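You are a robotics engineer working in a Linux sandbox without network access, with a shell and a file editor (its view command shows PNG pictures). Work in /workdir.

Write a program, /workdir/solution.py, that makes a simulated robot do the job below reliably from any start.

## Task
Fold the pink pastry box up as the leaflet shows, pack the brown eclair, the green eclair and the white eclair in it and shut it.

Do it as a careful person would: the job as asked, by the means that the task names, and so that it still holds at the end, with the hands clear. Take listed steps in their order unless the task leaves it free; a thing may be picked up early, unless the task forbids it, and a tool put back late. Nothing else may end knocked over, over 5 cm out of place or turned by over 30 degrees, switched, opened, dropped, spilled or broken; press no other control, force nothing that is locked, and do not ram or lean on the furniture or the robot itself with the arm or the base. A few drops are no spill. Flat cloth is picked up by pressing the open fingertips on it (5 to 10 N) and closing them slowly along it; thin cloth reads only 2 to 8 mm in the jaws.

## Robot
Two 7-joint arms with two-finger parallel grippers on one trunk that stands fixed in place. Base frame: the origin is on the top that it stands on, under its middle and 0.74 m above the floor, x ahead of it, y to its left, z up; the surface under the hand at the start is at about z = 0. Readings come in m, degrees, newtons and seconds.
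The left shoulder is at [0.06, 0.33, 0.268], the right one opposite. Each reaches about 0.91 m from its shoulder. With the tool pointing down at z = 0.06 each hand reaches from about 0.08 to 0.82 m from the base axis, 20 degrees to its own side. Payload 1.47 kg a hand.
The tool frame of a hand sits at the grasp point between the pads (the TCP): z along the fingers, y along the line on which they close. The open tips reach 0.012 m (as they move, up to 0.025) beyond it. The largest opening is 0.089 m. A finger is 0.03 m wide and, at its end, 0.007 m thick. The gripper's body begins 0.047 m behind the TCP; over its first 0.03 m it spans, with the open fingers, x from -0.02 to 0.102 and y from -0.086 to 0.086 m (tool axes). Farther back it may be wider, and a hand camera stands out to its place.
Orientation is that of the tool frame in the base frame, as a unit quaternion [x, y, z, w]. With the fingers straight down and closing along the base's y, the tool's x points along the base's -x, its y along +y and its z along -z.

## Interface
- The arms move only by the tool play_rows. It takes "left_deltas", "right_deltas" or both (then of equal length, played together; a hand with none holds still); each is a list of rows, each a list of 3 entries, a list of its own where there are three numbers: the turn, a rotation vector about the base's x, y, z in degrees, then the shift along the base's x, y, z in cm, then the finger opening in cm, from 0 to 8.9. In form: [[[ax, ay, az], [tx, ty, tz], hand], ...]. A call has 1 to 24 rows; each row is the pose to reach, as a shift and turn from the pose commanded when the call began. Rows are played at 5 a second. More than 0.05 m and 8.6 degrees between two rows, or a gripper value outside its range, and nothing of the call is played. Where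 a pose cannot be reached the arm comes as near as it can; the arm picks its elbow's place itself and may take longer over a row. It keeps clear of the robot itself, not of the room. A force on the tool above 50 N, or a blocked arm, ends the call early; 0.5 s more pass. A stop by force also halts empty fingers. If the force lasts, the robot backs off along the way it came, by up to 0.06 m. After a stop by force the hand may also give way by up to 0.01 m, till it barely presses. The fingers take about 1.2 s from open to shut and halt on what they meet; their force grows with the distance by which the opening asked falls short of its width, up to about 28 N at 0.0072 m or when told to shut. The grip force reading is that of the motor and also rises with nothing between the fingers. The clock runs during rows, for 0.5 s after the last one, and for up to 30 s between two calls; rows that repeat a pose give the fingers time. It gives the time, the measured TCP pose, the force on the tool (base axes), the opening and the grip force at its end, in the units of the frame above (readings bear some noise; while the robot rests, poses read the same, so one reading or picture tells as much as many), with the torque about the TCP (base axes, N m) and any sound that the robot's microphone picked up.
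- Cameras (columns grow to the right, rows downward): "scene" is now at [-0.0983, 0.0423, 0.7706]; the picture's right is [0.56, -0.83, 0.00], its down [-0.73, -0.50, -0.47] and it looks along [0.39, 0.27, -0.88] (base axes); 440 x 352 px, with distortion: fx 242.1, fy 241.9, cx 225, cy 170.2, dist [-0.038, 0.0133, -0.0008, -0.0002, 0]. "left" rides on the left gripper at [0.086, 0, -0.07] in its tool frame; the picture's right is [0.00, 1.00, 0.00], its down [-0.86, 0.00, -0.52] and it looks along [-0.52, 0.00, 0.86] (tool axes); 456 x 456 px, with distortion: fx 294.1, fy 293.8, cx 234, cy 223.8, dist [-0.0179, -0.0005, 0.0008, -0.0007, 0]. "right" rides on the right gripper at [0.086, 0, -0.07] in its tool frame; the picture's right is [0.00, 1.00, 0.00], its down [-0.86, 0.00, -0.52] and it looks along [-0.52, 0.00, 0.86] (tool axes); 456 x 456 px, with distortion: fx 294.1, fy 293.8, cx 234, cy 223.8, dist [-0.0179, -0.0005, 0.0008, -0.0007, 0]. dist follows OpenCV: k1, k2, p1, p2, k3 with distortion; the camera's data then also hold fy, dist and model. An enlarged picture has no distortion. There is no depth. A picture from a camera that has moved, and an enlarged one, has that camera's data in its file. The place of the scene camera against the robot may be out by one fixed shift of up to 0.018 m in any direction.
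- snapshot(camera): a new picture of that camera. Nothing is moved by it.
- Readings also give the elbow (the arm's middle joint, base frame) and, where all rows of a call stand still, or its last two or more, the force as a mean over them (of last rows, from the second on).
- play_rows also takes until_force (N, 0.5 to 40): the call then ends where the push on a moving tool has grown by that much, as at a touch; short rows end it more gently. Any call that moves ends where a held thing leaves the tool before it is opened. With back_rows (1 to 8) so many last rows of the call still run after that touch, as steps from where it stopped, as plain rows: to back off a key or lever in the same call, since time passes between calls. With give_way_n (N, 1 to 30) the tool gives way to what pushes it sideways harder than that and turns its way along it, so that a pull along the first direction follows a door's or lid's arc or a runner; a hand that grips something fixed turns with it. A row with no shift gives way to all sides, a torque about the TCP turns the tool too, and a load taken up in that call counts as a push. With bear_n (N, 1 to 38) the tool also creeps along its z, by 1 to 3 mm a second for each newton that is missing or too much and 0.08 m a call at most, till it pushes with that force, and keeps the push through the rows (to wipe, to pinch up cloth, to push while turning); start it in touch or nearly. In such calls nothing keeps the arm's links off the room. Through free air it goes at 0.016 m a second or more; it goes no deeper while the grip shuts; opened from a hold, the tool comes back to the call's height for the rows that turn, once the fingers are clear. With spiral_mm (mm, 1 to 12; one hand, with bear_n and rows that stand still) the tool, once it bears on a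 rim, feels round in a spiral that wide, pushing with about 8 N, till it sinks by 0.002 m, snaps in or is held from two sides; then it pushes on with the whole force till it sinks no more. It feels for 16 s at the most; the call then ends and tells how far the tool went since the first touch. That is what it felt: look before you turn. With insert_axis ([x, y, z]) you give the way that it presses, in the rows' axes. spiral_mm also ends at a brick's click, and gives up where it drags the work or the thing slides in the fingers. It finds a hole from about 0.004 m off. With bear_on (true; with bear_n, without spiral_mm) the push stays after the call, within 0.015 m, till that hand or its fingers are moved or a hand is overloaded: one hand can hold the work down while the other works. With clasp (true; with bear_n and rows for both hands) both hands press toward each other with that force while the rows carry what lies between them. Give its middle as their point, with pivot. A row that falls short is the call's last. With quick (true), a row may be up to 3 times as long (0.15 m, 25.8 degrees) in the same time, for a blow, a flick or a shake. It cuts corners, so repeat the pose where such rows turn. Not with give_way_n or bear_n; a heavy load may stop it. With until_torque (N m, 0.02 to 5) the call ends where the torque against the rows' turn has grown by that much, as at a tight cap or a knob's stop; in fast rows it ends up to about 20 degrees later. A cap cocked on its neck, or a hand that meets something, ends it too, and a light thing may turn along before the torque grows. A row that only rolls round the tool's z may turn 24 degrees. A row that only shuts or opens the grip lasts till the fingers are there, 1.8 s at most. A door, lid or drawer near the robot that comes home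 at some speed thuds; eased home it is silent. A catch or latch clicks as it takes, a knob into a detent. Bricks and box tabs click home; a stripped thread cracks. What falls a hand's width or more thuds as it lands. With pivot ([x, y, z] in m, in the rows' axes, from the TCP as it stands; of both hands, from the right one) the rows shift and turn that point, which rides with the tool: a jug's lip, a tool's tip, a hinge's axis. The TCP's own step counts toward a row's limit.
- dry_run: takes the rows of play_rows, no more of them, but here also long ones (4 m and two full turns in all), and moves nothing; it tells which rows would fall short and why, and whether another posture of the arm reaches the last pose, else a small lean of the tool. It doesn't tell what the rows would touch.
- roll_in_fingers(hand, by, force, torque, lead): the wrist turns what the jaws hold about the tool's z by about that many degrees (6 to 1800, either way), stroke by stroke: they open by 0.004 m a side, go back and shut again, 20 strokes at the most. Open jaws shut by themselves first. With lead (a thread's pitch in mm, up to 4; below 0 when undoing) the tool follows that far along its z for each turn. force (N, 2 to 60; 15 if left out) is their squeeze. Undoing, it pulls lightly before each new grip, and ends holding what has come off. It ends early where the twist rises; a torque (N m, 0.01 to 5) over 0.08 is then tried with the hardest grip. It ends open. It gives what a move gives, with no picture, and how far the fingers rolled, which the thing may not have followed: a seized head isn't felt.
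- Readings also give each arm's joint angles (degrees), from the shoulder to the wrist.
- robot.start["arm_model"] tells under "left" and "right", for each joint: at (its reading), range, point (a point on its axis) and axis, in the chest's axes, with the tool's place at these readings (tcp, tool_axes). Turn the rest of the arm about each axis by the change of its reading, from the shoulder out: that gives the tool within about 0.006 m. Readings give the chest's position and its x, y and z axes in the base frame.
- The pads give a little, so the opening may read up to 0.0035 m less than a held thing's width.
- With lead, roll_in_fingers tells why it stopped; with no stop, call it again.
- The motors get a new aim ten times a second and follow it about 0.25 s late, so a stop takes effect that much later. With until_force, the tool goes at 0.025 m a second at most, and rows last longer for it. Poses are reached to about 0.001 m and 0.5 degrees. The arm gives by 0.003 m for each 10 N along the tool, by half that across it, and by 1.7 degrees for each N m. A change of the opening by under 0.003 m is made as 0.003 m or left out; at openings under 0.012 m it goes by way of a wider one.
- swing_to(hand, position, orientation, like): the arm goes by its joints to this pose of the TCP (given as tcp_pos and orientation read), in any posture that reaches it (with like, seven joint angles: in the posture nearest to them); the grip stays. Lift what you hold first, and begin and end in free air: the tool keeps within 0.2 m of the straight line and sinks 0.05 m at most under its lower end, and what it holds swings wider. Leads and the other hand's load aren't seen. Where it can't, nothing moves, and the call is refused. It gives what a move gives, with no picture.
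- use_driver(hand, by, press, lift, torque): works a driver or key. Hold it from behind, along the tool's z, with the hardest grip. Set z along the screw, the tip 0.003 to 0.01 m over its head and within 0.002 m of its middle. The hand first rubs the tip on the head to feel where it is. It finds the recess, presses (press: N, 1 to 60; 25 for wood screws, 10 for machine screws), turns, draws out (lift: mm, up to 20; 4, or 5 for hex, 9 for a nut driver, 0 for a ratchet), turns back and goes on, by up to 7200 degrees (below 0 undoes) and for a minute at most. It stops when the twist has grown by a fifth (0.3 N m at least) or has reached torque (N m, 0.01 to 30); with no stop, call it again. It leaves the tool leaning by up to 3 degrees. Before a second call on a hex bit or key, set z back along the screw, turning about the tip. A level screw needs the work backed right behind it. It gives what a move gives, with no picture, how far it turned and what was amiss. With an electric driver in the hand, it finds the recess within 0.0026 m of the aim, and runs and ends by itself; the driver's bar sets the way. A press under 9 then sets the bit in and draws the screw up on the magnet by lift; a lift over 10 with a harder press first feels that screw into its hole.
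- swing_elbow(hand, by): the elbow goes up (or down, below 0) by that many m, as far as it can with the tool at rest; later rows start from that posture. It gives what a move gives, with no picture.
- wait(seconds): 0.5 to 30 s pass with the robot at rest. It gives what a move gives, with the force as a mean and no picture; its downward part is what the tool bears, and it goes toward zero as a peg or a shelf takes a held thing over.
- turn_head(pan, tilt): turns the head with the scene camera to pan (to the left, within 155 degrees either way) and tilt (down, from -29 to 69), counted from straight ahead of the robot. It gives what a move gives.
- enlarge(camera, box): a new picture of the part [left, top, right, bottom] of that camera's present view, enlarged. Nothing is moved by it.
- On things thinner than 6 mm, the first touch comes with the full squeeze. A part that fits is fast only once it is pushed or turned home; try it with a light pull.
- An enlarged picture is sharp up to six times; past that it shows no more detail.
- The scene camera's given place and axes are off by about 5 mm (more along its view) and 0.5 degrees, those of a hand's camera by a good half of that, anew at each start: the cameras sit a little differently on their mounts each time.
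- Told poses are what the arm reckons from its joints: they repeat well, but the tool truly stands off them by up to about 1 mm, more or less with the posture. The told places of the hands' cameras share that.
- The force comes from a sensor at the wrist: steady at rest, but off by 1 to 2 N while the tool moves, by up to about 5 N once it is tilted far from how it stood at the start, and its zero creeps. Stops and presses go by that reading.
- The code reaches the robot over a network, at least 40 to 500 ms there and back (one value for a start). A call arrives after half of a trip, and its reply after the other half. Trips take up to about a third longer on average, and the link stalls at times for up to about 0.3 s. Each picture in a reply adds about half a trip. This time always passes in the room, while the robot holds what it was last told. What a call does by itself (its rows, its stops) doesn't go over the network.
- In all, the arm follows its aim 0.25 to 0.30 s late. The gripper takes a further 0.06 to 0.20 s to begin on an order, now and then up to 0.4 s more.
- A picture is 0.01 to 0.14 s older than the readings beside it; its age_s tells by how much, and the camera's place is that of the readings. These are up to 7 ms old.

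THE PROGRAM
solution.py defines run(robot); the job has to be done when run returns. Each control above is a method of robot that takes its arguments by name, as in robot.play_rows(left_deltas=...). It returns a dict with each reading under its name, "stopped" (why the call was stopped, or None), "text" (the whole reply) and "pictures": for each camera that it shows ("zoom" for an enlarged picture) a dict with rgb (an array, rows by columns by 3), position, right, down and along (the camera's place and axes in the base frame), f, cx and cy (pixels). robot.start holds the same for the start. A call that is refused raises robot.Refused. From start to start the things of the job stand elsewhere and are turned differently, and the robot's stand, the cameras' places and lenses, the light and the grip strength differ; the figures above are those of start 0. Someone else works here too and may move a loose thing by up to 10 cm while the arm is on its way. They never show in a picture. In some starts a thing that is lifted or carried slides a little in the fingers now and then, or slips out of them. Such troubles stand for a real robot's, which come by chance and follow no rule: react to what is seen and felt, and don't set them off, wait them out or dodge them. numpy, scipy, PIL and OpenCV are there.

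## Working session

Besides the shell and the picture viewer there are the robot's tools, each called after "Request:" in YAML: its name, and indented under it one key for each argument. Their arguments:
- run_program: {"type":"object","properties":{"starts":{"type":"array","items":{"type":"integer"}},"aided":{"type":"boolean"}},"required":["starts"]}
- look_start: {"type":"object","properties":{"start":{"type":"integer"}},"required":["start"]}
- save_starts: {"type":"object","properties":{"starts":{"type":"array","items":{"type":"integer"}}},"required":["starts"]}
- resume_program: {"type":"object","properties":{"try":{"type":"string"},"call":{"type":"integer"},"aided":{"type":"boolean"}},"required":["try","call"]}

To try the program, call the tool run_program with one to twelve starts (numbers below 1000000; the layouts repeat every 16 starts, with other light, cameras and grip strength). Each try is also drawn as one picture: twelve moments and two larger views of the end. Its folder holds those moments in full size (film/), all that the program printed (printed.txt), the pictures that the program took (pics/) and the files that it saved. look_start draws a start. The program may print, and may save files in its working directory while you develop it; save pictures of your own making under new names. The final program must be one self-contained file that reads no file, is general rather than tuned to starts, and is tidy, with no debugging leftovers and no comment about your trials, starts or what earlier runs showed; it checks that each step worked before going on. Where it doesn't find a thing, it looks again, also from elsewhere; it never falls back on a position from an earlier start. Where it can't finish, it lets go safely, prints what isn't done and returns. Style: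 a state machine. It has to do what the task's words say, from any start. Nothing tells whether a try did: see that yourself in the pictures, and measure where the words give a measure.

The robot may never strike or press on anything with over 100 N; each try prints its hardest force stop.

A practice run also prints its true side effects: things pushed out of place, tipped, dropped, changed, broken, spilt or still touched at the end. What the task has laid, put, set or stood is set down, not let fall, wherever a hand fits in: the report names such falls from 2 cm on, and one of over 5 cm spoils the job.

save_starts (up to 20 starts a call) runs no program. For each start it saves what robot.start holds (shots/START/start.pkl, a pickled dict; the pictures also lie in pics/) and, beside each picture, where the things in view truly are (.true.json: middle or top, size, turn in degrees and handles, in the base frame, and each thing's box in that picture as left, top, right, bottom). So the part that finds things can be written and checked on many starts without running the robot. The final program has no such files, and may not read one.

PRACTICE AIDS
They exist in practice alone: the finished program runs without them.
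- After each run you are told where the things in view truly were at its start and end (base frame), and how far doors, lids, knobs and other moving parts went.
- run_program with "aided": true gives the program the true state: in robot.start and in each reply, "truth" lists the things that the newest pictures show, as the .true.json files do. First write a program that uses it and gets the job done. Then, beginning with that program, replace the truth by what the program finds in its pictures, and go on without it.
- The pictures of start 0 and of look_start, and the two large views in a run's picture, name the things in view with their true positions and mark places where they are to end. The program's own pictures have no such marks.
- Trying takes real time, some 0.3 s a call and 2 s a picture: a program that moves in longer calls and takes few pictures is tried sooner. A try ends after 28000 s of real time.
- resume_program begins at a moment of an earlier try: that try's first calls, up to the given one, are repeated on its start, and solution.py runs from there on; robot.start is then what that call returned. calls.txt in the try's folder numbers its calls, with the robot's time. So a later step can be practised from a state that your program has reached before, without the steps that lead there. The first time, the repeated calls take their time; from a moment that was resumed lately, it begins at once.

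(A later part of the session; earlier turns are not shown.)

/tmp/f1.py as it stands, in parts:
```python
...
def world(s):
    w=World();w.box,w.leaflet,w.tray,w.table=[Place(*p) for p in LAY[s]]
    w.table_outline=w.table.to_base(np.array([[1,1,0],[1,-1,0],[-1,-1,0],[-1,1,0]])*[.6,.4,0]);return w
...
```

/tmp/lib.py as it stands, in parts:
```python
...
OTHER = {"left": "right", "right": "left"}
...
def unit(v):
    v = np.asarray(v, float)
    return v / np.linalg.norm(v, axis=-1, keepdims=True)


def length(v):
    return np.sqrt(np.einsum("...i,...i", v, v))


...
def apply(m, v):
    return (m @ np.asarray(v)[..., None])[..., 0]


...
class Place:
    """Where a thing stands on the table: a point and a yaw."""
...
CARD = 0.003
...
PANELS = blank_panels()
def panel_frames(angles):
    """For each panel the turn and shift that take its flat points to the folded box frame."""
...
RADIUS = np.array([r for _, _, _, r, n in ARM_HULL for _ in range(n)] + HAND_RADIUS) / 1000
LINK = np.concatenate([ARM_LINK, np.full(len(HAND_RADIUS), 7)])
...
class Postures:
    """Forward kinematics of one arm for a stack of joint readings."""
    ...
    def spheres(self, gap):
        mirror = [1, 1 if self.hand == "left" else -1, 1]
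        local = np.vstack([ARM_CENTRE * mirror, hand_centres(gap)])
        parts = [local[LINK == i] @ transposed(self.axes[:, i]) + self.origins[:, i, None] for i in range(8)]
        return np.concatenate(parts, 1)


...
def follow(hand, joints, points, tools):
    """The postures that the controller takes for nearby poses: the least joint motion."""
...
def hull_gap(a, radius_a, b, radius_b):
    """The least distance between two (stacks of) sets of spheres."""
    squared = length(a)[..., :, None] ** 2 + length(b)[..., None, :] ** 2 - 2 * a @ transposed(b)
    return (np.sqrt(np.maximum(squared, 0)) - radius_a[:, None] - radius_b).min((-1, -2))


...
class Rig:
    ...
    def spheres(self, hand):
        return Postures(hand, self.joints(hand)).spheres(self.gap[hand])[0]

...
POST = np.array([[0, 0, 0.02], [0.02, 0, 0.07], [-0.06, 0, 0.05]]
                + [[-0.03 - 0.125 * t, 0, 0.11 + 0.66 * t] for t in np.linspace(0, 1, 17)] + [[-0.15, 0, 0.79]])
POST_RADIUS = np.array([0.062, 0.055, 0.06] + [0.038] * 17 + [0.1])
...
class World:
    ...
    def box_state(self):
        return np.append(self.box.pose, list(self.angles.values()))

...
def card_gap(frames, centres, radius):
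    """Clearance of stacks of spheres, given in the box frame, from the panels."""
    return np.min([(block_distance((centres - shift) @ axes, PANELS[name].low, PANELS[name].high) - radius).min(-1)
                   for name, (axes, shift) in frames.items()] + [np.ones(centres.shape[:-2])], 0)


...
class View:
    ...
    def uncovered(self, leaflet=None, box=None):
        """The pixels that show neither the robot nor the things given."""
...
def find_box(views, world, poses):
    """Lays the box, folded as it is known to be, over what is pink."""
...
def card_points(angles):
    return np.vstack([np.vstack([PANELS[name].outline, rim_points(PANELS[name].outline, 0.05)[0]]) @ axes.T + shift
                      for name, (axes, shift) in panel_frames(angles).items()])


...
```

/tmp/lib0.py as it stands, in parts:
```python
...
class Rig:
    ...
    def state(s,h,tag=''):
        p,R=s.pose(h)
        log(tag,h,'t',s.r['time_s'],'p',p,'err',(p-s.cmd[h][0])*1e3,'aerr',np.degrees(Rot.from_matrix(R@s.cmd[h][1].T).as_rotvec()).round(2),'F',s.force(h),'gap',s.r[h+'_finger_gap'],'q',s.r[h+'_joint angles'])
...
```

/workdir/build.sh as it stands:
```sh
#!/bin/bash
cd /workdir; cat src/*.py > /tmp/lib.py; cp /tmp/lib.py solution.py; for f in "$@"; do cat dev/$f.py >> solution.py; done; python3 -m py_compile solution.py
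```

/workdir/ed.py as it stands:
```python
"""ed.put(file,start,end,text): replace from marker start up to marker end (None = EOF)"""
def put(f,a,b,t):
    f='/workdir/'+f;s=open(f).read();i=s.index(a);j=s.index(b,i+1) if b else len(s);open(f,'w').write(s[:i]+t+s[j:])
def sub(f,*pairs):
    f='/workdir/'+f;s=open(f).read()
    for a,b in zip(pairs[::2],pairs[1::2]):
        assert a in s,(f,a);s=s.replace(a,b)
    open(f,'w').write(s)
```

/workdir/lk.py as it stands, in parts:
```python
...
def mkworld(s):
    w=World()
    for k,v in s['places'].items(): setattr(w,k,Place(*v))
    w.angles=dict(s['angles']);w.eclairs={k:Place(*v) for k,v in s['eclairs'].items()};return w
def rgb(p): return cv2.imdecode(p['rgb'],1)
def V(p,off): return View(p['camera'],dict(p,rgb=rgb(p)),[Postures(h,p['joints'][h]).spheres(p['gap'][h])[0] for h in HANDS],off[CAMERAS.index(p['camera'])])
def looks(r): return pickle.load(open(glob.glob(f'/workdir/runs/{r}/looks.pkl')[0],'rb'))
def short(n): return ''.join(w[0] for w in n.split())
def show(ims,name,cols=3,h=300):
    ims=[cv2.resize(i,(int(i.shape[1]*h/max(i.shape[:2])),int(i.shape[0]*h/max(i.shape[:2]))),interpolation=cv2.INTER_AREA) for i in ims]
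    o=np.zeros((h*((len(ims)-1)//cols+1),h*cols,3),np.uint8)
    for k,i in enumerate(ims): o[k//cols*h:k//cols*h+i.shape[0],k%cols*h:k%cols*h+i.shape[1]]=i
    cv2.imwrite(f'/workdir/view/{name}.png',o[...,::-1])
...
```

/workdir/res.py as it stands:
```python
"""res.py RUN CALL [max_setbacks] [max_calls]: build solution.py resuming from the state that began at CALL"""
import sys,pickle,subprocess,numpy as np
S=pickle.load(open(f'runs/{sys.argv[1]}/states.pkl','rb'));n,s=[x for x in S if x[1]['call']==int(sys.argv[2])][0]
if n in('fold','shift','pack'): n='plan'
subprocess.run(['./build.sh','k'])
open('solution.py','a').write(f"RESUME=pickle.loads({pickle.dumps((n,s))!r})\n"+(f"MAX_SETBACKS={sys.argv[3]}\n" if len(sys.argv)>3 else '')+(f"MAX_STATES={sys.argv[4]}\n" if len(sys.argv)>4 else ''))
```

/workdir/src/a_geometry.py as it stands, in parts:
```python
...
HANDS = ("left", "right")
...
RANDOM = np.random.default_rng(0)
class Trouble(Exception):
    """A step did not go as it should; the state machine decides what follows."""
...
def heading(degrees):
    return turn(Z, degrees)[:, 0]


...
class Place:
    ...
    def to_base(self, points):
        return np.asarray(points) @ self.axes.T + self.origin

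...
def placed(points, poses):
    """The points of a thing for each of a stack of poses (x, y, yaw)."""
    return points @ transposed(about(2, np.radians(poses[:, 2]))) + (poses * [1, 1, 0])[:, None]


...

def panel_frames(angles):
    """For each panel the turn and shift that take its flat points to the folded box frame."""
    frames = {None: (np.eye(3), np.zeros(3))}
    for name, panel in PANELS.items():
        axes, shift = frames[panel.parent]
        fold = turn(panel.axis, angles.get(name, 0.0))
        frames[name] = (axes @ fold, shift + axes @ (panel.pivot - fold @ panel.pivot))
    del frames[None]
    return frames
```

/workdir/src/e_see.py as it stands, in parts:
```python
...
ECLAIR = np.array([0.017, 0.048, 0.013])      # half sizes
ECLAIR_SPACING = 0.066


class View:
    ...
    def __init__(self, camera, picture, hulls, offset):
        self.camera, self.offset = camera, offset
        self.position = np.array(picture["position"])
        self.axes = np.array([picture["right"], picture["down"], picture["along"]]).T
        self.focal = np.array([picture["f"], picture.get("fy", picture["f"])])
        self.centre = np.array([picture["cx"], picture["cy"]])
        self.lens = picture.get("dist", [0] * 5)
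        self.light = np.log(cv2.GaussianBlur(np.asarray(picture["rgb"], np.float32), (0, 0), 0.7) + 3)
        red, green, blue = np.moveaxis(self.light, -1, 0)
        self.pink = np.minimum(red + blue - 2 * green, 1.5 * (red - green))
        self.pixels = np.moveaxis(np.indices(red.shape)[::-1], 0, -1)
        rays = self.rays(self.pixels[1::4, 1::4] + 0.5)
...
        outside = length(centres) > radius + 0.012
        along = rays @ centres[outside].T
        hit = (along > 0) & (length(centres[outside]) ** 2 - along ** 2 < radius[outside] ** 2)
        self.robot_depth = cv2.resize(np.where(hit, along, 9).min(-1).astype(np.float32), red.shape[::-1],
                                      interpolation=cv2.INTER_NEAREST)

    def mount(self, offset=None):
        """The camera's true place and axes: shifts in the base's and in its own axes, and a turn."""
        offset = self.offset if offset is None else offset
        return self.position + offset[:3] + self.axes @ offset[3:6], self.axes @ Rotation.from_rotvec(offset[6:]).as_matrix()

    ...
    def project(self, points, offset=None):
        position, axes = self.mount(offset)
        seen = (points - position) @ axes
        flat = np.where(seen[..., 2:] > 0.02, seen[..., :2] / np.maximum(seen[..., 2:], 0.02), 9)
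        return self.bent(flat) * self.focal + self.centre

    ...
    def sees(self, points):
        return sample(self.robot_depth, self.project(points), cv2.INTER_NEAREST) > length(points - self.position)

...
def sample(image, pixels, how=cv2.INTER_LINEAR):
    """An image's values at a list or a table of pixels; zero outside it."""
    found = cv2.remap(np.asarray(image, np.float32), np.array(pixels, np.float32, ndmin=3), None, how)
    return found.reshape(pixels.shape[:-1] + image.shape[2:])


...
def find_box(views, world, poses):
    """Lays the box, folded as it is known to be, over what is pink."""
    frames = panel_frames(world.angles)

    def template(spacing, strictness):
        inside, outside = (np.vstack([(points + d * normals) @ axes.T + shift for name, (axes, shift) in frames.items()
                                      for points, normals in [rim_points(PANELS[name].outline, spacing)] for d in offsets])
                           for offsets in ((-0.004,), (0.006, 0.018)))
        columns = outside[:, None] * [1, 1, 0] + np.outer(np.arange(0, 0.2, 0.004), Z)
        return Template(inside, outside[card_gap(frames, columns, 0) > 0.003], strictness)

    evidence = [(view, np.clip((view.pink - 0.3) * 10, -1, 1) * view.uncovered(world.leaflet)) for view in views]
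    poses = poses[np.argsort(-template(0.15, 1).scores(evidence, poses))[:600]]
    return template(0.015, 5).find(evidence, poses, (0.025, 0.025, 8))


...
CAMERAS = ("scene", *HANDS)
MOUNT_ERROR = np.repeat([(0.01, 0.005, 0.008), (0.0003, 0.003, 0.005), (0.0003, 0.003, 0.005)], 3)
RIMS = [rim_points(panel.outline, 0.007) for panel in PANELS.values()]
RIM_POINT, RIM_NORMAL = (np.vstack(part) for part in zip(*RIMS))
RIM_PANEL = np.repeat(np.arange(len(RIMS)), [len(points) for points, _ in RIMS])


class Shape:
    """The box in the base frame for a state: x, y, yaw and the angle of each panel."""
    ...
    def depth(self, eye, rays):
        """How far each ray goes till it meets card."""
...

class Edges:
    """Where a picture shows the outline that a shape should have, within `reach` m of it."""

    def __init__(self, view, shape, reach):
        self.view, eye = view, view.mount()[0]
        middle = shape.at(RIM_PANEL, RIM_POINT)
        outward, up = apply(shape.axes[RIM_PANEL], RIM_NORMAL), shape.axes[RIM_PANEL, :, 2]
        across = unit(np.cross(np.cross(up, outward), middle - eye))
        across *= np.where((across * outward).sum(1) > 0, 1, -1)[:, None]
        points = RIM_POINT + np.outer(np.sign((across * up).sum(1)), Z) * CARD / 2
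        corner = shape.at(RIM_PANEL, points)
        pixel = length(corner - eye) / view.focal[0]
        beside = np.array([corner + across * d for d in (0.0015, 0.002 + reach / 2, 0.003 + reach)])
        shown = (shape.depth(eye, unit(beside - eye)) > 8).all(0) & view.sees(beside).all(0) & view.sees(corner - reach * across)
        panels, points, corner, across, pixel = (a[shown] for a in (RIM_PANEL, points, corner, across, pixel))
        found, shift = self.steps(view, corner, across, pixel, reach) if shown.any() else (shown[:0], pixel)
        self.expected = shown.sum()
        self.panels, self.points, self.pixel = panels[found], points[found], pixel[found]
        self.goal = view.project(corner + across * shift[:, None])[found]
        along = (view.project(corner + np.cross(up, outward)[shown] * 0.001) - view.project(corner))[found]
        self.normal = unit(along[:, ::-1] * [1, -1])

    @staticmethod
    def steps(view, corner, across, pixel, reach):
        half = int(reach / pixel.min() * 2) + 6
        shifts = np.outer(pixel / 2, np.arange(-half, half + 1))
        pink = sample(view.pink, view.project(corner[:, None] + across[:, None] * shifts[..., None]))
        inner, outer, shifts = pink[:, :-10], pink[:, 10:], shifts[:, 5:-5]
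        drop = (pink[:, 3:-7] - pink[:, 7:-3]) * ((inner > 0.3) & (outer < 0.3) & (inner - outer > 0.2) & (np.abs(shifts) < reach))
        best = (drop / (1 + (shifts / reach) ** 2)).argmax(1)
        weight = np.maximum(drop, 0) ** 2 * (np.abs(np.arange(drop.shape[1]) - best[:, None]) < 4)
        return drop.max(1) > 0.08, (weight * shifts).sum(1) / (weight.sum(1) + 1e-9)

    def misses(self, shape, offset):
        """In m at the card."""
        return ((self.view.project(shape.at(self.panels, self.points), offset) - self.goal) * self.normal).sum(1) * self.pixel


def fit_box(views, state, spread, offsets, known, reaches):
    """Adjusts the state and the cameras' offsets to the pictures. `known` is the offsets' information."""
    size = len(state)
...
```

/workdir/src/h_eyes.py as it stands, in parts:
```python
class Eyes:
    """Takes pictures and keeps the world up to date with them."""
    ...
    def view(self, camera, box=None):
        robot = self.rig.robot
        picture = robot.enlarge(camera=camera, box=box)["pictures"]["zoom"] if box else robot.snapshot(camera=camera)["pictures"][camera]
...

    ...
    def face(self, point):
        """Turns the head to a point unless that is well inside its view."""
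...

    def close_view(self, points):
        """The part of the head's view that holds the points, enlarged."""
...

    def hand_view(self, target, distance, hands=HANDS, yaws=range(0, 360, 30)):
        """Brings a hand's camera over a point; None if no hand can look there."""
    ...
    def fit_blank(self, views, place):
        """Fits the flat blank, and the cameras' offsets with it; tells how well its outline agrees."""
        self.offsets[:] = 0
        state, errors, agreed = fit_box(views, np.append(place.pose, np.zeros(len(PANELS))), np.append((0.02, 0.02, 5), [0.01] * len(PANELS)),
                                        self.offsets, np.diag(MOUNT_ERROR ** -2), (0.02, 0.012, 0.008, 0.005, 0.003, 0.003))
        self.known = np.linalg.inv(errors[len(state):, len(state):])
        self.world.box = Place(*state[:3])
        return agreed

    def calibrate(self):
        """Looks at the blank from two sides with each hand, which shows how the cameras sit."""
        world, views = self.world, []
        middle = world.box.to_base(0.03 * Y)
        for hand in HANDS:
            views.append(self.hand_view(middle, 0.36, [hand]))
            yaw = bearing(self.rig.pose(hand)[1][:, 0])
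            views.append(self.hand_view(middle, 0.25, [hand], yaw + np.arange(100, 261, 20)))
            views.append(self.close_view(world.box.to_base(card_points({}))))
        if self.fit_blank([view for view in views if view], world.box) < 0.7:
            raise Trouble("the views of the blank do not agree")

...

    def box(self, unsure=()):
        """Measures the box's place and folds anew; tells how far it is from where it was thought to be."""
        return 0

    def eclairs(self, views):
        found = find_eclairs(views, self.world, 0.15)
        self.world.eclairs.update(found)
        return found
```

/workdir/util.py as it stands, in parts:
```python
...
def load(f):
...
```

```bash
cd /workdir && cat > /tmp/sc.py <<'E'
import collections
D=pickle.load(open('runs/063_start5/dry.pkl','rb'))
G={'up':(LINK==2),'elb':(LINK==3),'fore':LINK==4,'wr':(LINK==5)|(LINK==6),'palm':(LINK==7)&(np.arange(len(LINK))<45),'fin':np.arange(len(LINK))>=45}
def feats(h,q,oq):
    s=Postures(h,q).spheres(0);o=Postures(OTHER[h],oq).spheres(0)[0];f={}
    for g,m in G.items():
        a=(s[:,m],RADIUS[m])
        if g not in('up','elb'): f[g+'-own']=hull_gap(*a,s[:,LINK<=1],RADIUS[LINK<=1])
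        f[g+'-post']=hull_gap(*a,POST,POST_RADIUS);f[g+'-opil']=hull_gap(*a,o[LINK<=1],RADIUS[LINK<=1])
        k=(LINK>1)&(LINK<7);f[g+'-oarm']=hull_gap(*a,o[k],RADIUS[k]);f[g+'-ohand']=hull_gap(*a,o[LINK==7],RADIUS[LINK==7])
    return f
bad=collections.defaultdict(list);ok=collections.defaultdict(list);why=collections.Counter()
for h,q,oq,d,t in D:
    m=re.search(r'\(row (\d+): ([^;]*); short by ([\d.]+)',t);n=int(m[1]) if m else 25;A=Postures(h,q);Q=[q]
    if m: why[m[2]]+=1
    far=n*.008-(float(m[3]) if m else .008)
    for s in np.linspace(0,far,8)[1:]: Q.append(follow(h,Q[-1][None],A.tcp+d*s,A.tool)[0][0])
    f=feats(h,np.array(Q),oq)
    if m and 'meet' in m[2]:
        k=min(f,key=lambda k:f[k][-1]);bad[k].append(f[k][-1]*1e3)
    elif not m:
        for k in f: ok[k].append(f[k].min()*1e3)
print(why)
for k in sorted(bad,key=lambda k:k.split('-')[::-1]): print(k,len(bad[k]),np.percentile(bad[k],[0,25,50,75,90,100]).astype(int),'ok',np.sort(ok[k])[:3].astype(int))
E
./py </tmp/sc.py
```

```text
Counter({"the arm would meet the robot's body": 246, 'the arm would meet the other arm': 234, 'the arm is stretched': 45, 'joint 1 at its end (1 is at the shoulder)': 8, 'joint 2, 4 at its end (1 is at the shoulder)': 4, 'joint 1, 5 at its end (1 is at the shoulder)': 4, 'joint 6 at its end (1 is at the shoulder)': 3, 'joint 1, 7 at its end (1 is at the shoulder)': 3, 'joint 5, 7 at its end (1 is at the shoulder)': 2, 'joint 5, 6 at its end (1 is at the shoulder)': 1, 'joint 3 at its end (1 is at the shoulder)': 1, 'joint 3, 5 at its end (1 is at the shoulder)': 1, 'joint 7 at its end (1 is at the shoulder)': 1, 'joint 4 at its end (1 is at the shoulder)': 1, 'joint 3, 7 at its end (1 is at the shoulder)': 1})
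elb-oarm 14 [-59 -39 -24  -7   7  22] ok [-45 -34 -26]
fin-oarm 2 [ 9  9 10 10 10 10] ok [26 43 47]
fore-oarm 10 [-46 -32 -22 -12  -6   4] ok [-49 -48 -41]
palm-oarm 23 [-49  -5   2  10  12  24] ok [-39 -31 -29]
wr-oarm 115 [-39  -9  -3   4  10  22] ok [-36 -34 -32]
fin-ohand 1 [-32 -32 -32 -32 -32 -32] ok [-33 -32 -25]
palm-ohand 35 [-51 -38 -24 -12  -6   8] ok [-65 -58 -57]
wr-ohand 20 [-58 -18 -10  -6   0   2] ok [-44 -39 -38]
fin-opil 2 [15 16 16 16 17 17] ok [33 41 47]
palm-opil 10 [ 5 10 12 14 16 20] ok [ 0 10 17]
wr-opil 2 [-4 -1  1  4  6  8] ok [ 7 31 39]
fin-own 14 [12 19 23 27 31 36] ok [26 33 38]
palm-own 84 [-19   3  10  19  23  35] ok [-3 -2  4]
wr-own 44 [-28   3   7  14  27  36] ok [-20 -16 -15]
elb-post 1 [3 3 3 3 3 3] ok [-11 -10  -7]
fin-post 22 [-31 -26 -18 -11  -6   0] ok [-33 -21 -18]
fore-post 10 [-64 -46 -18   0   0   2] ok [-60 -58 -53]
palm-post 39 [-28 -14  -9  -4  -1   7] ok [-29 -26  -8]
wr-post 32 [-62 -27 -17  -9  -4  10] ok [-29 -26 -19]
```

```bash
cd /workdir
./py <<'E'
Ls=[l for l in looks('060_start4') if l['kind']=='box']
print(len(Ls),[(i,l['args'][0][0] if l['args'] else '') for i,l in enumerate(Ls) if l['args']])
show([rgb(p) for i in (9,10,20,22) for p in Ls[i]['pics']],'a',3,300)
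E
```

```text
37 [(1, 'left side'), (5, 'right side'), (6, 'floor'), (8, 'right side'), (10, 'left back ear'), (12, 'right back ear'), (14, 'left front ear'), (18, 'right front ear'), (20, 'front wall'), (22, 'front wall'), (24, 'lid flap'), (26, 'right lid wing'), (28, 'left lid wing'), (30, 'back wall'), (32, 'back wall'), (35, 'floor'), (36, 'floor')]
```

View /workdir/view/a.png

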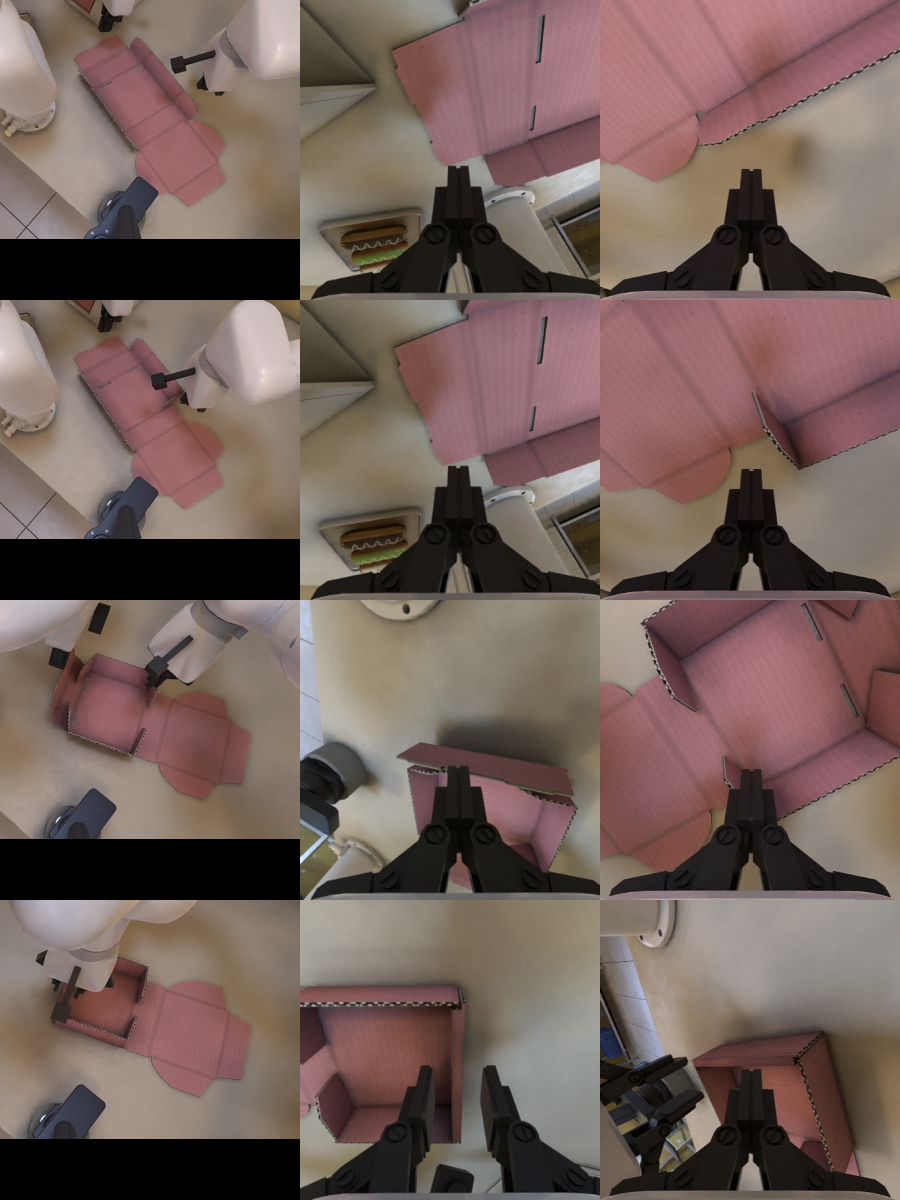

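```bash
cd /workdir && python3 - <<'E'
from ed import *
sub('src/e_see.py','''[len(points) for points, _ in RIMS])
''','''[len(points) for points, _ in RIMS])
RIM_IS_CUT = card_gap(panel_frames({}), (RIM_POINT + 0.001 * RIM_NORMAL)[:, None], 0) > 0
RIM_IS_CUT |= np.abs(RIM_NORMAL).max(1) < 0.9999
''')
put('src/e_see.py','class Edges:',None,'''class Edges:
    """Where a picture shows the edges that a shape should have, within `reach` m of them.

    Against the table an edge is the end of the pink; against card it is the bare strip of the cut.
    """

    def __init__(self, view, shape, reach, chosen=slice(None)):
        self.view, eye = view, view.mount()[0]
        panels, points = RIM_PANEL[chosen], RIM_POINT[chosen]
        sight = unit(shape.at(panels, points) - eye)
        outward, up = apply(shape.axes[panels], RIM_NORMAL[chosen]), shape.axes[panels, :, 2]
        along = np.cross(up, outward)
        across = unit(np.cross(along, sight))
        across *= np.where((across * outward).sum(1) > 0, 1, -1)[:, None]
        beside = np.array([shape.at(panels, points) + across * d for d in (0.003, 0.003 + reach / 2, 0.004 + reach)])
        over_card = shape.depth(eye, unit(beside - eye)) < 8
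        free = ~over_card.any(0)
        points = points + np.outer(np.sign((across * up).sum(1)) * free, Z) * CARD / 2
        corner = shape.at(panels, points)
        far = length(corner - eye)
        strip = (over_card[0] & RIM_IS_CUT[chosen] & ((sight * outward).sum(1) * CARD < -far / view.focal[0])
                 & (shape.depth(eye, unit(corner + 0.001 * outward - eye)) > far - 0.003))
        shown = (free | strip) & view.sees(beside).all(0) & view.sees(corner - reach * across)
        self.expected = panels[shown]
        points, corner, across, along, free, far = (a[shown] for a in (points, corner, across, along, free, far))
        pixel = far / view.focal[0]
        found, shift = self.search(corner, across, along, free, pixel, reach) if shown.any() else (free, far)
        self.panels, self.points, self.pixel = self.expected[found], points[found], pixel[found]
        self.goal = view.project(corner + across * shift[:, None])[found]
        self.normal = unit((view.project(corner + along * 0.001) - view.project(corner))[found, ::-1] * [1, -1])

    def search(self, corner, across, along, free, pixel, reach):
        spacing = np.maximum(pixel / 2, 0.0005)
        half = int(reach / spacing.min()) + 6
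        shifts = np.outer(spacing, np.arange(-half, half + 1))
        line = corner[:, None] + across[:, None] * shifts[..., None]
        pink = np.mean([sample(self.view.pink, self.view.project(line + along[:, None] * d))
                        for d in (-0.002, 0, 0.002)], 0)
        inner, outer, shifts = pink[:, :-10], pink[:, 10:], shifts[:, 5:-5]
        end = (pink[:, 3:-7] - pink[:, 7:-3]) * ((outer < PINK) & (inner - outer > 0.2))
        dip = np.minimum(inner, outer) - (pink[:, 4:-6] + pink[:, 6:-4]) / 2
        sign = np.maximum(np.where(free[:, None], end, dip), 0) * ((inner > PINK) & (np.abs(shifts) < reach))
        best = (sign / (1 + (shifts / reach) ** 2)).argmax(1)
        weight = sign ** 2 * (np.abs(np.arange(sign.shape[1]) - best[:, None]) < 4)
        return sign.max(1) > 0.08, (weight * shifts).sum(1) / (weight.sum(1) + 1e-9)

    def misses(self, shape, offset):
        """In m at the card."""
        seen = self.view.project(shape.at(self.panels, self.points), offset)
        return ((seen - self.goal) * self.normal).sum(1) * self.pixel


def edge_counts(views, state, reach=0.0025, chosen=slice(None)):
    """For each panel, at how many points its edges are found, and at how many they should be."""
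    shape = Shape(state)
    edges = [Edges(view, shape, reach, chosen) for view in views]
    return np.sum([[np.bincount(a, minlength=len(PANELS)) for a in (e.panels, e.expected)] for e in edges], 0)


def edge_score(*arguments):
    found, expected = edge_counts(*arguments).sum(1)
    return found - 0.35 * expected


class Fit:
    """Adjusts a state of the box, and the cameras' offsets in place, to the pictures.

    `spread` tells how far the state may be out; `known` is the information on the offsets.
    """

    def __init__(self, views, state, spread, offsets, known, reaches):
        size = len(state)
        values = start = np.concatenate([state, offsets.ravel()])
        prior = np.diag(np.concatenate([spread ** -2.0, np.zeros(offsets.size)]))
        prior[size:, size:] = known
        nudges = np.concatenate([spread, MOUNT_ERROR]) * 1e-3

        def misses(at, shape):
            mounts = dict(zip(CAMERAS, at[size:].reshape(3, -1)))
            return np.concatenate([e.misses(shape, mounts[e.view.camera]) for e in edges])

        for reach in reaches:
            shape = Shape(values[:size])
            edges = [Edges(view, shape, reach) for view in views]
            miss, noise = misses(values, shape), np.concatenate([0.0015 + e.pixel for e in edges])
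            jac = np.array([misses(at, shape if i >= size else Shape(at[:size])) - miss
                            for i, at in enumerate(values + np.diag(nudges))]).T / nudges
            change = 0 * values
            for _ in range(4):
                weight = 1 / (1 + ((miss + jac @ change) / (reach / 4)) ** 2) / noise ** 2
                information = prior + jac.T * weight @ jac
                change = -np.linalg.solve(information, jac.T @ (weight * miss) + prior @ (values - start))
            values = values + change
            offsets[:] = values[size:].reshape(offsets.shape)
        self.state, self.errors = values[:size], np.linalg.inv(information)
        self.found, self.expected = edge_counts(views, self.state)
        self.agreement = self.found.sum() / max(self.expected.sum(), 1)
        self.score = self.found.sum() - 0.35 * self.expected.sum()
''')
sub('src/e_see.py','ECLAIR_SPACING = 0.066\n','PINK = 0.3\n','(view.pink - 0.3)','(view.pink - PINK)')
put('src/h_eyes.py','        state, errors, agreed = fit_box','    def calibrate','''        fit = Fit(views, np.append(place.pose, np.zeros(len(PANELS))), np.append((0.02, 0.02, 5), [0.01] * len(PANELS)),
                  self.offsets, np.diag(MOUNT_ERROR ** -2), (0.02, 0.012, 0.008, 0.005, 0.003, 0.003))
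        self.known = np.linalg.inv(fit.errors[len(fit.state):, len(fit.state):])
        self.world.box = Place(*fit.state[:3])
        return fit.agreement

''')
E
./build.sh k; cat >> lk.py <<'E'
def boxlooks(*runs):
    for r in runs:
        for i,l in enumerate(x for x in looks(r) if x['kind']=='box'):
            off=l['before']['offsets'].copy();yield f'{r[:3]}{r[9:]}.{i}',l,mkworld(l['before']).box_state(),mkworld(l.get('true') or l['after']).box_state(),off,[V(p,off) for p in l['pics']]
NM=[short(n) for n in PANELS]
E
./py <<'E'
F=E=0;res=[]
for name,l,s0,st,off,vs in boxlooks('060_start4','060_start3'):
    f,e=edge_counts(vs,st);F=F+f;E=E+e;t=time.time()
    sp=np.r_[.01,.01,3,np.where(np.abs(st[3:])>5,6,.5)];sp[3]=.01
    fit=Fit(vs,st,sp,off,l['before']['known'],(.008,.005,.003,.003));d=fit.state-st;res.append(np.where(np.r_[1,1,1,np.abs(st[3:])>5],d*np.r_[1e3,1e3,np.ones(16)],np.nan))
print(time.time()-t,dict(zip(NM,(F/E).round(2))))
res=np.array(res)
for k,n in enumerate(['x','y','yaw']+NM):
    v=res[:,k][~np.isnan(res[:,k])]
    if len(v): print(n,np.percentile(v,[0,10,50,90,100]).round(1),end='; ')
E
```

```text
0.17377901077270508 {'f': 0.85, 'fw': 0.84, 'wt': 0.92, 'iw': 0.87, 'bw': 0.86, 'l': 0.87, 'lf': 0.92, 'ls': 0.79, 'lfe': 0.79, 'lbe': 0.86, 'llw': 0.95, 'rs': 0.92, 'rfe': 0.86, 'rbe': 0.89, 'rlw': 0.94}
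x [-3.1 -1.4 -0.6  0.2  0.7]; y [-1.4 -1.1 -0.5  0.3  2.6]; yaw [-0.4 -0.2 -0.   0.2  0.6]; fw [-1.1 -0.6  0.   1.8  2.2]; wt [-3.5 -2.2 -0.6  0.   1.6]; iw [0.  0.  0.  0.7 0.9]; bw [-2.2 -1.7 -0.8 -0.1 -0. ]; lf [-2.3 -0.3  2.3  4.8  5.9]; ls [-1.6  0.   2.9  3.4  4. ]; lfe [-1.  -0.9  0.   0.2  2.2]; lbe [-1.5 -0.6  0.4  1.2  3.4]; llw [0.6 2.5 3.3 3.8 4.1]; rs [-0.2  0.   2.6  3.8  5.5]; rfe [-1.6 -0.7 -0.2  0.   0.5]; rbe [-2.1 -1.3  0.4  1.5  1.8]; rlw [-0.3  0.2  0.4  4.2  4.3]; 
```

```bash
cd /workdir && cat > /tmp/acc.py <<'E'
F=E=0;res=[]
for name,l,s0,st,off,vs in boxlooks('060_start4','060_start3'):
    f,e=edge_counts(vs,st);F=F+f;E=E+e;t=time.time()
    sp=np.r_[.01,.01,3,np.where(np.abs(st[3:])>5,6,.5)];sp[3]=.01
    fit=Fit(vs,st,sp,off,l['before']['known'],(.008,.005,.003,.003));d=fit.state-st;res.append(np.where(np.r_[1,1,1,np.abs(st[3:])>5],d*np.r_[1e3,1e3,np.ones(16)],np.nan))
print(F.sum()/E.sum());res=np.array(res)
for k,n in enumerate(['x','y','yaw']+NM):
    v=res[:,k][~np.isnan(res[:,k])]
    if len(v): print(n,np.percentile(v,[0,50,100]).round(1),end='; ')
E
cp src/e_see.py /tmp/e_see.bak; python3 - <<'E'
from ed import *
sub('src/e_see.py','''        points = points + np.outer(np.sign((across * up).sum(1)) * free, Z) * CARD / 2
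''','''        facing = -(sight * outward).sum(1) * RIM_IS_CUT[chosen]
        points = points + np.outer(np.sign((across * up).sum(1)) * np.where(facing > 0, -0.5, 1) * free, Z) * CARD / 2
''','''        strip = (over_card[0] & RIM_IS_CUT[chosen] & ((sight * outward).sum(1) * CARD < -far / view.focal[0])
''','''        strip = (over_card[0] & (facing * CARD > far / view.focal[0])
''')
E
./build.sh k; ./py </tmp/acc.py
```

```text
0.8873446542073807
x [-3.3 -0.7  0.4]; y [-1.5 -0.5  2.4]; yaw [-0.3 -0.   0.4]; fw [-1.5  0.   1.7]; wt [-3.2 -0.5  1.3]; iw [-0.   0.   1.1]; bw [-2.2 -0.8  0.2]; lf [-0.9  0.7  6.2]; ls [-1.5  0.5  2.4]; lfe [-3.2  0.   0.3]; lbe [-0.9  0.5  1.8]; llw [-0.9  0.5  1.4]; rs [-0.6  0.5  3.6]; rfe [-3.5  0.   0.2]; rbe [-1.4  0.7  1.8]; rlw [0.2 0.5 1.7]; 
```

```bash
cd /workdir && python3 - <<'E'
from ed import *
put('src/h_eyes.py','    def box(self','    def eclairs','''    def fit(self, views, state, unsure):
        """Fits the box from a state; what lies flat and was not worked on stays flat."""
        frames = panel_frames(dict(zip(PANELS, state[3:])))
        spread = [12 if name in unsure else 0.2 if frames[name][0][2, 2] > 0.998 else 5 for name in PANELS]
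        self.offsets[:] = self.calibration
        return Fit(views, state, np.array([0.01, 0.01, 3, 0.01, *spread[1:]]), self.offsets, self.known,
                   (0.012, 0.008, 0.005, 0.003, 0.003))

    def measure(self, views, unsure):
        """The best fit: searches the table around if need be, and tries all angles for doubtful panels."""
        world = self.world
        best = self.fit(views, world.box_state(), unsure)
        if best.agreement < 0.7:
            place = find_box(views, world, world.box.pose + self.NEARBY)[0]
            moved = self.fit(views, np.append(place.pose, world.box_state()[3:]), unsure)
            best = max(best, moved, key=lambda fit: fit.score)
        for i, name in list(enumerate(PANELS))[1:] * 2:
            family = np.array([name in lineage(other) for other in PANELS])
            if best.found[family].sum() < 0.7 * best.expected[family].sum() + (6 if name in unsure else -4):
                trials = np.tile(best.state, (41, 1))
                trials[1:, 3 + i] = np.linspace(-24, 132, 40)
                scores = [edge_score(views, trial, 0.004, family[RIM_PANEL]) for trial in trials]
                if max(scores) > scores[0] + 2:
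                    best = max(best, self.fit(views, trials[np.argmax(scores)], unsure), key=lambda fit: fit.score)
        self.offsets[:] = self.calibration
        return best

    def box(self, unsure=(), wanted=()):
        """Measures the box's place and folds anew; tells how far it is from where it was thought to be.

        Looks from other sides till its place and the angles of the `wanted` panels are certain.
        """
        world, old = self.world, self.world.box
        self.face(old.origin)
        views = [self.view(hand) for hand in HANDS]
        sure = [0.001, 0.001, 0.5] + [3.5 if name in wanted else 99 for name in PANELS]
        for distance in (0.24, 0.34, 0.28, None):
            views.append(self.close_view(world.box.to_base(card_points(world.angles))))
            fit = self.measure(views, unsure)
            if fit.agreement > 0.6:
                world.box = Place(*fit.state[:3])
                world.angles.update(zip(PANELS, fit.state[3:]))
                if not distance or (np.sqrt(np.diag(fit.errors))[:len(sure)] < sure).all():
                    return length(placed(PANELS["floor"].outline, np.array([world.box.pose])) - old.to_base(PANELS["floor"].outline)).max()
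            if distance:
                yaws = RANDOM.uniform(0, 360) + np.arange(0, 181, 30)
                views += filter(None, [self.hand_view(world.box.to_base(0.05 * Y), distance, yaws=yaws)])
        raise Trouble("the box is not to be made out")

''')
sub('src/h_eyes.py','''        self.world.box = Place(*fit.state[:3])
        return fit.agreement''','''        self.calibration = self.offsets.copy()
        self.world.box = Place(*fit.state[:3])
        return fit.agreement''')
sub('src/a_geometry.py','''def panel_frames(''','''def lineage(name):
    """A panel and those that it hangs on."""
    return [name] + lineage(PANELS[name].parent) if name else []


def panel_frames(''')
E
./build.sh k; cat > /tmp/ms.py <<'E'
mode=sys.argv[1];R=np.random.default_rng(0);n=0;T=time.time();prev=None
for name,l,s0,st,off,vs in boxlooks(*sys.argv[2:]):
    w=mkworld(l['before']);e=Eyes(None,w);e.offsets=off;e.calibration=off.copy();e.known=l['before']['known'];uns=l['args'][0] if l['args'] else ()
    if mode=='undone':   # the pictures from before the step, the belief from after it
        cur=(vs,st,off);ok=uns and len(uns)<15 and prev
        if ok: vs,st,e.offsets=prev
        prev=cur
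        if not ok: continue
    if mode=='moved':
        if uns: continue
        w.box=w.box.moved(*heading(R.uniform(0,360))[:2]*R.uniform(.02,.1),R.uniform(-30,30))
    f=e.measure(vs,uns);d=(f.state-st)*np.r_[1e3,1e3,np.ones(16)];sg=np.sqrt(np.diag(f.errors))[:18]*np.r_[1e3,1e3,np.ones(16)];n+=1
    bad=[f'{k}{v:+.0f}±{s:.1f}' for k,v,s,lim in zip(['x','y','yaw']+NM,d,sg,[2,2,1]+[6]*15) if abs(v)>lim]
    if bad or f.agreement<.65 or (sg[:3]>[1,1,.5]).any(): print(name,round(f.agreement,2),sg[:3].round(1),*bad)
print(mode,n,round((time.time()-T)/n,1))
E
./py plain 060_start4 060_start3 060_start0 </tmp/ms.py; ./py undone 060_start4 060_start3 </tmp/ms.py;  ./py moved 060_start4 060_start3 </tmp/ms.py
```

```text
0604.0 0.82 [0.5 0.5 0.2] rs-8±3.1
0604.1 0.91 [0.5 0.5 0.2] rfe-24±5.0
0604.4 0.78 [0.5 0.7 0.2] x-2±0.5
0604.5 0.78 [0.6 0.7 0.2] x-2±0.6 lbe+61±5.0
0604.7 0.74 [0.7 0.7 0.3] x-3±0.7
0604.8 0.87 [0.5 0.6 0.2] x-2±0.5 lbe+61±5.0
0604.18 0.89 [0.5 0.5 0.2] rfe-71±0.9
0604.22 0.88 [0.6 0.6 0.2] wt+16±7.4 iw-6±7.8
0604.33 0.83 [0.7 0.8 0.3] x-2±0.7
0604.34 0.88 [0.7 1.  0.3] x-3±0.7
0604.35 0.93 [0.7 0.6 0.3] iw+13±8.1
0604.36 0.93 [0.7 1.  0.3] wt+14±5.7 iw+7±5.8 lfe-7±1.7 rfe-7±1.9
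0603.8 0.91 [0.6 0.7 0.2] rbe-7±4.7
0603.17 0.98 [0.5 0.6 0.2] lf+117±3.6
0603.19 0.97 [0.5 0.6 0.2] lf+116±3.6
0600.1 0.8 [0.6 0.6 0.2] rs-8±2.4 rfe-24±5.0
0600.2 0.7 [0.6 0.6 0.2] lbe+18±4.4
0600.3 0.95 [0.6 0.7 0.2] rfe+56±5.0
0600.7 0.93 [0.6 0.7 0.2] lbe+61±12.0
plain 68 0.9
0604.1 0.81 [0.5 0.5 0.2] rs-8±2.9
0604.5 0.8 [0.6 0.7 0.2] x-2±0.6
0604.8 0.73 [0.7 0.7 0.3] x-3±0.7
0604.20 0.91 [0.6 0.6 0.2] iw+7±5.6
0604.22 0.78 [0.5 0.6 0.2] wt+118±8.1 iw+71±8.2
undone 18 1.8
0604.0 0.82 [0.5 0.5 0.2] rs-8±3.1
0604.4 0.78 [0.5 0.7 0.2] x-2±0.5
0604.7 0.74 [0.7 0.7 0.3] x-3±0.7
0604.17 0.34 [2.2 1.7 0.9] x+46±2.2 y-193±1.7 yaw-26±0.9 fw-30±3.3 rs-33±2.2
0604.25 0.88 [0.7 0.7 0.2] lf-6±3.1
0604.31 0.0 [10. 10.  3.] x+170±10.0 y+249±10.0 yaw+29±3.0
0604.33 0.83 [0.7 0.8 0.3] x-2±0.7
0604.34 0.88 [0.7 0.9 0.3] x-3±0.7
moved 33 1.5
```

```bash
cd /workdir && cat >> lk.py <<'E'
def overlay(p,v,st):
    im=rgb(p).copy();sh=Shape(st)
    for i,pn in enumerate(PANELS.values()): cv2.polylines(im,[np.int32(v.project(sh.at(np.full(len(pn.outline),i),pn.outline)).clip(-9999,9999))],True,(0,255,0),1)
    return np.uint8(im*np.where(v.uncovered()[...,None],1,[.6,.6,1]))
E
./py <<'E'
ims=[]
for name,l,s0,st,off,vs in boxlooks('060_start4','060_start3'):
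    if name in('0604.18','0603.17'): ims+=[overlay(p,v,st) for p,v in zip(l['pics'],vs)];print([[t['now'] for t in p['truth'] if t['name'].endswith('right front ear')] for p in l['pics']])
show(ims,'a',3,330)
E
```

```text
[[72.4], [72.4], [72.4]]
[[-19.7], [-19.7], [-19.7]]
```

View /workdir/view/a.png

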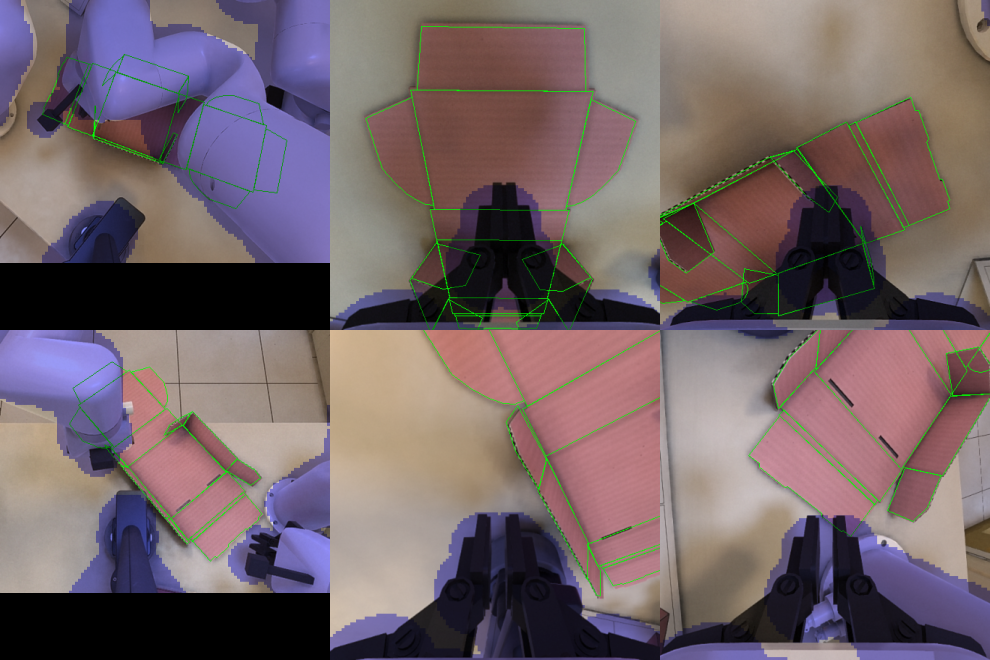

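```bash
cd /workdir && python3 - <<'E'
from ed import *
sub('src/e_see.py','''        centres = np.vstack([POST[:-4], *hulls]) - self.position
        radius = np.concatenate([POST_RADIUS[:-4] - 0.008, RADIUS, RADIUS]) + 0.004
''','''        centres, radius = self.own_parts(hulls)
        centres = centres - self.position
''','''    def mount(self''','''    @staticmethod
    def own_parts(hulls):
        """Spheres round the post, the arms, the fingers' links and the arms' feet."""
        parts = [(POST[:-4], POST_RADIUS[:-4] - 0.004)]
        for hull in hulls:
            parts += [(hull, RADIUS + np.where(LINK < 7, 0.008, 0.005)), ((hull[-6:-4] + hull[-4:-2]) / 2, [0.025] * 2),
                      (hull[0] * [1, 1, 0] - np.outer((0, 0.07), X), [0.07, 0.045])]
        return (np.concatenate(part) for part in zip(*parts))

    def mount(self''')
put('src/e_see.py','def edge_score(','class Fit','''def edge_score(found, expected):
    return found.sum(-1) - 0.35 * expected.sum(-1)


''')
sub('src/e_see.py','self.score = self.found.sum() - 0.35 * self.expected.sum()','self.score = edge_score(self.found, self.expected)')
put('src/h_eyes.py','    def fit(self','    def box(self','''    def fit(self, views, state, spread):
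        self.offsets[:] = self.calibration
        return Fit(views, state, np.append((0.01, 0.01, 3), spread), self.offsets, self.known,
                   (0.012, 0.008, 0.005, 0.003, 0.003))

    def measure(self, views, unsure):
        """The best fit: searches the table around if need be, and tries all angles for doubtful panels."""
        world = self.world
        loose = [name for name, (axes, _) in panel_frames(world.angles).items()
                 if axes[2, 2] < 0.998 or set(lineage(name)) & set(unsure)]
        spread = [12 if name in unsure else 3 if name in loose else 0.01 for name in PANELS]
        best = self.fit(views, world.box_state(), spread)
        if best.agreement < 0.7:
            place = find_box(views, world, world.box.pose + self.NEARBY)[0]
            moved = self.fit(views, np.append(place.pose, world.box_state()[3:]), spread)
            best = max(best, moved, key=lambda fit: fit.found.sum() * fit.agreement)
        for name in loose * 2:
            family = np.array([name in lineage(other) for other in PANELS])
            if best.found[family].sum() < 0.7 * best.expected[family].sum() + (6 if name in unsure else -4):
                trials = np.tile(best.state, (41, 1))
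                trials[1:, 3 + list(PANELS).index(name)] = np.linspace(-24 if "ear" in name else 0, 132, 40)
                found, expected = np.stack([edge_counts(views, trial, 0.004, family[RIM_PANEL]) for trial in trials], 1)
                k = edge_score(found, expected).argmax()
                if found[k].sum() > found[0].sum() + (3 if name in unsure else 8):
                    best = max(best, self.fit(views, trials[k], spread), key=lambda fit: fit.score)
        self.offsets[:] = self.calibration
        return best

''')
sub('../tmp/ms.py',"if l['args'] else ()","if l['args'] and len(l['args'][0])<15 else ()")
E
./build.sh k;./py plain 060_start4 060_start3 060_start0 </tmp/ms.py; ./py undone 060_start4 060_start3 </tmp/ms.py;  ./py moved 060_start4 060_start3 </tmp/ms.py
```

```text
0604.4 0.8 [0.5 0.7 0.2] x-2±0.5
0604.5 0.77 [0.6 0.6 0.2] x-3±0.6
0604.7 0.75 [0.7 0.7 0.3] x-3±0.7
0604.8 0.88 [0.5 0.6 0.2] x-2±0.5
0604.12 0.89 [0.5 0.5 0.2] rbe-79±1.4
0604.18 0.94 [0.5 0.5 0.2] rfe-71±0.9
0604.22 0.91 [0.6 0.6 0.2] wt+19±7.7 iw-9±8.2
0604.25 0.77 [0.8 0.9 0.3] x-3±0.8 y+5±0.9
plain 68 0.5
0604.5 0.81 [0.6 0.7 0.2] x-2±0.6
0604.8 0.75 [0.7 0.7 0.3] x-3±0.7
0604.22 0.76 [0.5 0.6 0.2] wt+117±8.2 iw+71±8.3
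0604.26 0.74 [0.8 1.  0.3] x-3±0.8 y+6±1.0
undone 18 1.5
0604.4 0.8 [0.5 0.7 0.2] x-2±0.5
0604.7 0.74 [0.7 0.7 0.3] x-3±0.7
moved 40 1.4
```

```bash
cd /workdir && cat >> lk.py <<'E'
def dots(p,v,st,reach=.0025):
    im=np.uint8(rgb(p)*np.where(v.uncovered()[...,None],1,[.6,.6,1]));sh=Shape(st)
    for i,pn in enumerate(PANELS.values()): cv2.polylines(im,[np.int32(v.project(sh.at(np.full(len(pn.outline),i),pn.outline)).clip(-9999,9999))],True,(255,255,0),1)
    for g in Edges(v,sh,reach).goal: cv2.circle(im,tuple(np.int32(g).tolist()),2,(0,255,0),-1)
    return im
def eyes(l,off):
    w=mkworld(l['before']);e=Eyes(None,w);e.offsets=off;e.calibration=off.copy();e.known=l['before']['known'];return e
E
./py <<'E'
ims=[]
for name,l,s0,st,off,vs in boxlooks('060_start4'):
    if name in('0604.18','0604.25'):
        f=eyes(l,off).measure(vs,l['args'][0] if l['args'] else ());ims+=[dots(p,v,f.state) for p,v in zip(l['pics'],vs)];print(edge_counts(vs,st),f.found,f.expected,(f.state-st).round(3))
show(ims,'a',3,330)
E
```

```text
[[ 2 19  6 44 12  5 35  0  0  0 22 37 15  6 27]
 [ 2 19  6 45 14  6 37  0  0  0 26 43 16  6 27]] [15 19  5 42 13  6 35  0  0  0 22 36 24  7 27] [16 19  5 43 14  6 37  0  0  0 26 40 26  7 27] [  0.     -0.001  -0.048   0.001   0.      0.      0.      0.001   0.     -0.      0.      0.      0.      0.      1.384 -70.983   1.373   0.   ]
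[[15 19 17 10 13  4  4  0  0  0 26 35  0 11 38]
 [15 20 17 10 15 25 48  0  0  0 26 35  2 11 48]] [13 18 19 10 12 21 26  0  0  0 20 35  1 11 25] [15 20 19 10 14 26 46  0  0  0 25 36  6 11 47] [-0.003  0.005  0.221  0.001  2.429  0.015  0.051  0.001  0.     1.309  0.     0.     0.    -0.     0.075  0.    -0.728  0.   ]
```

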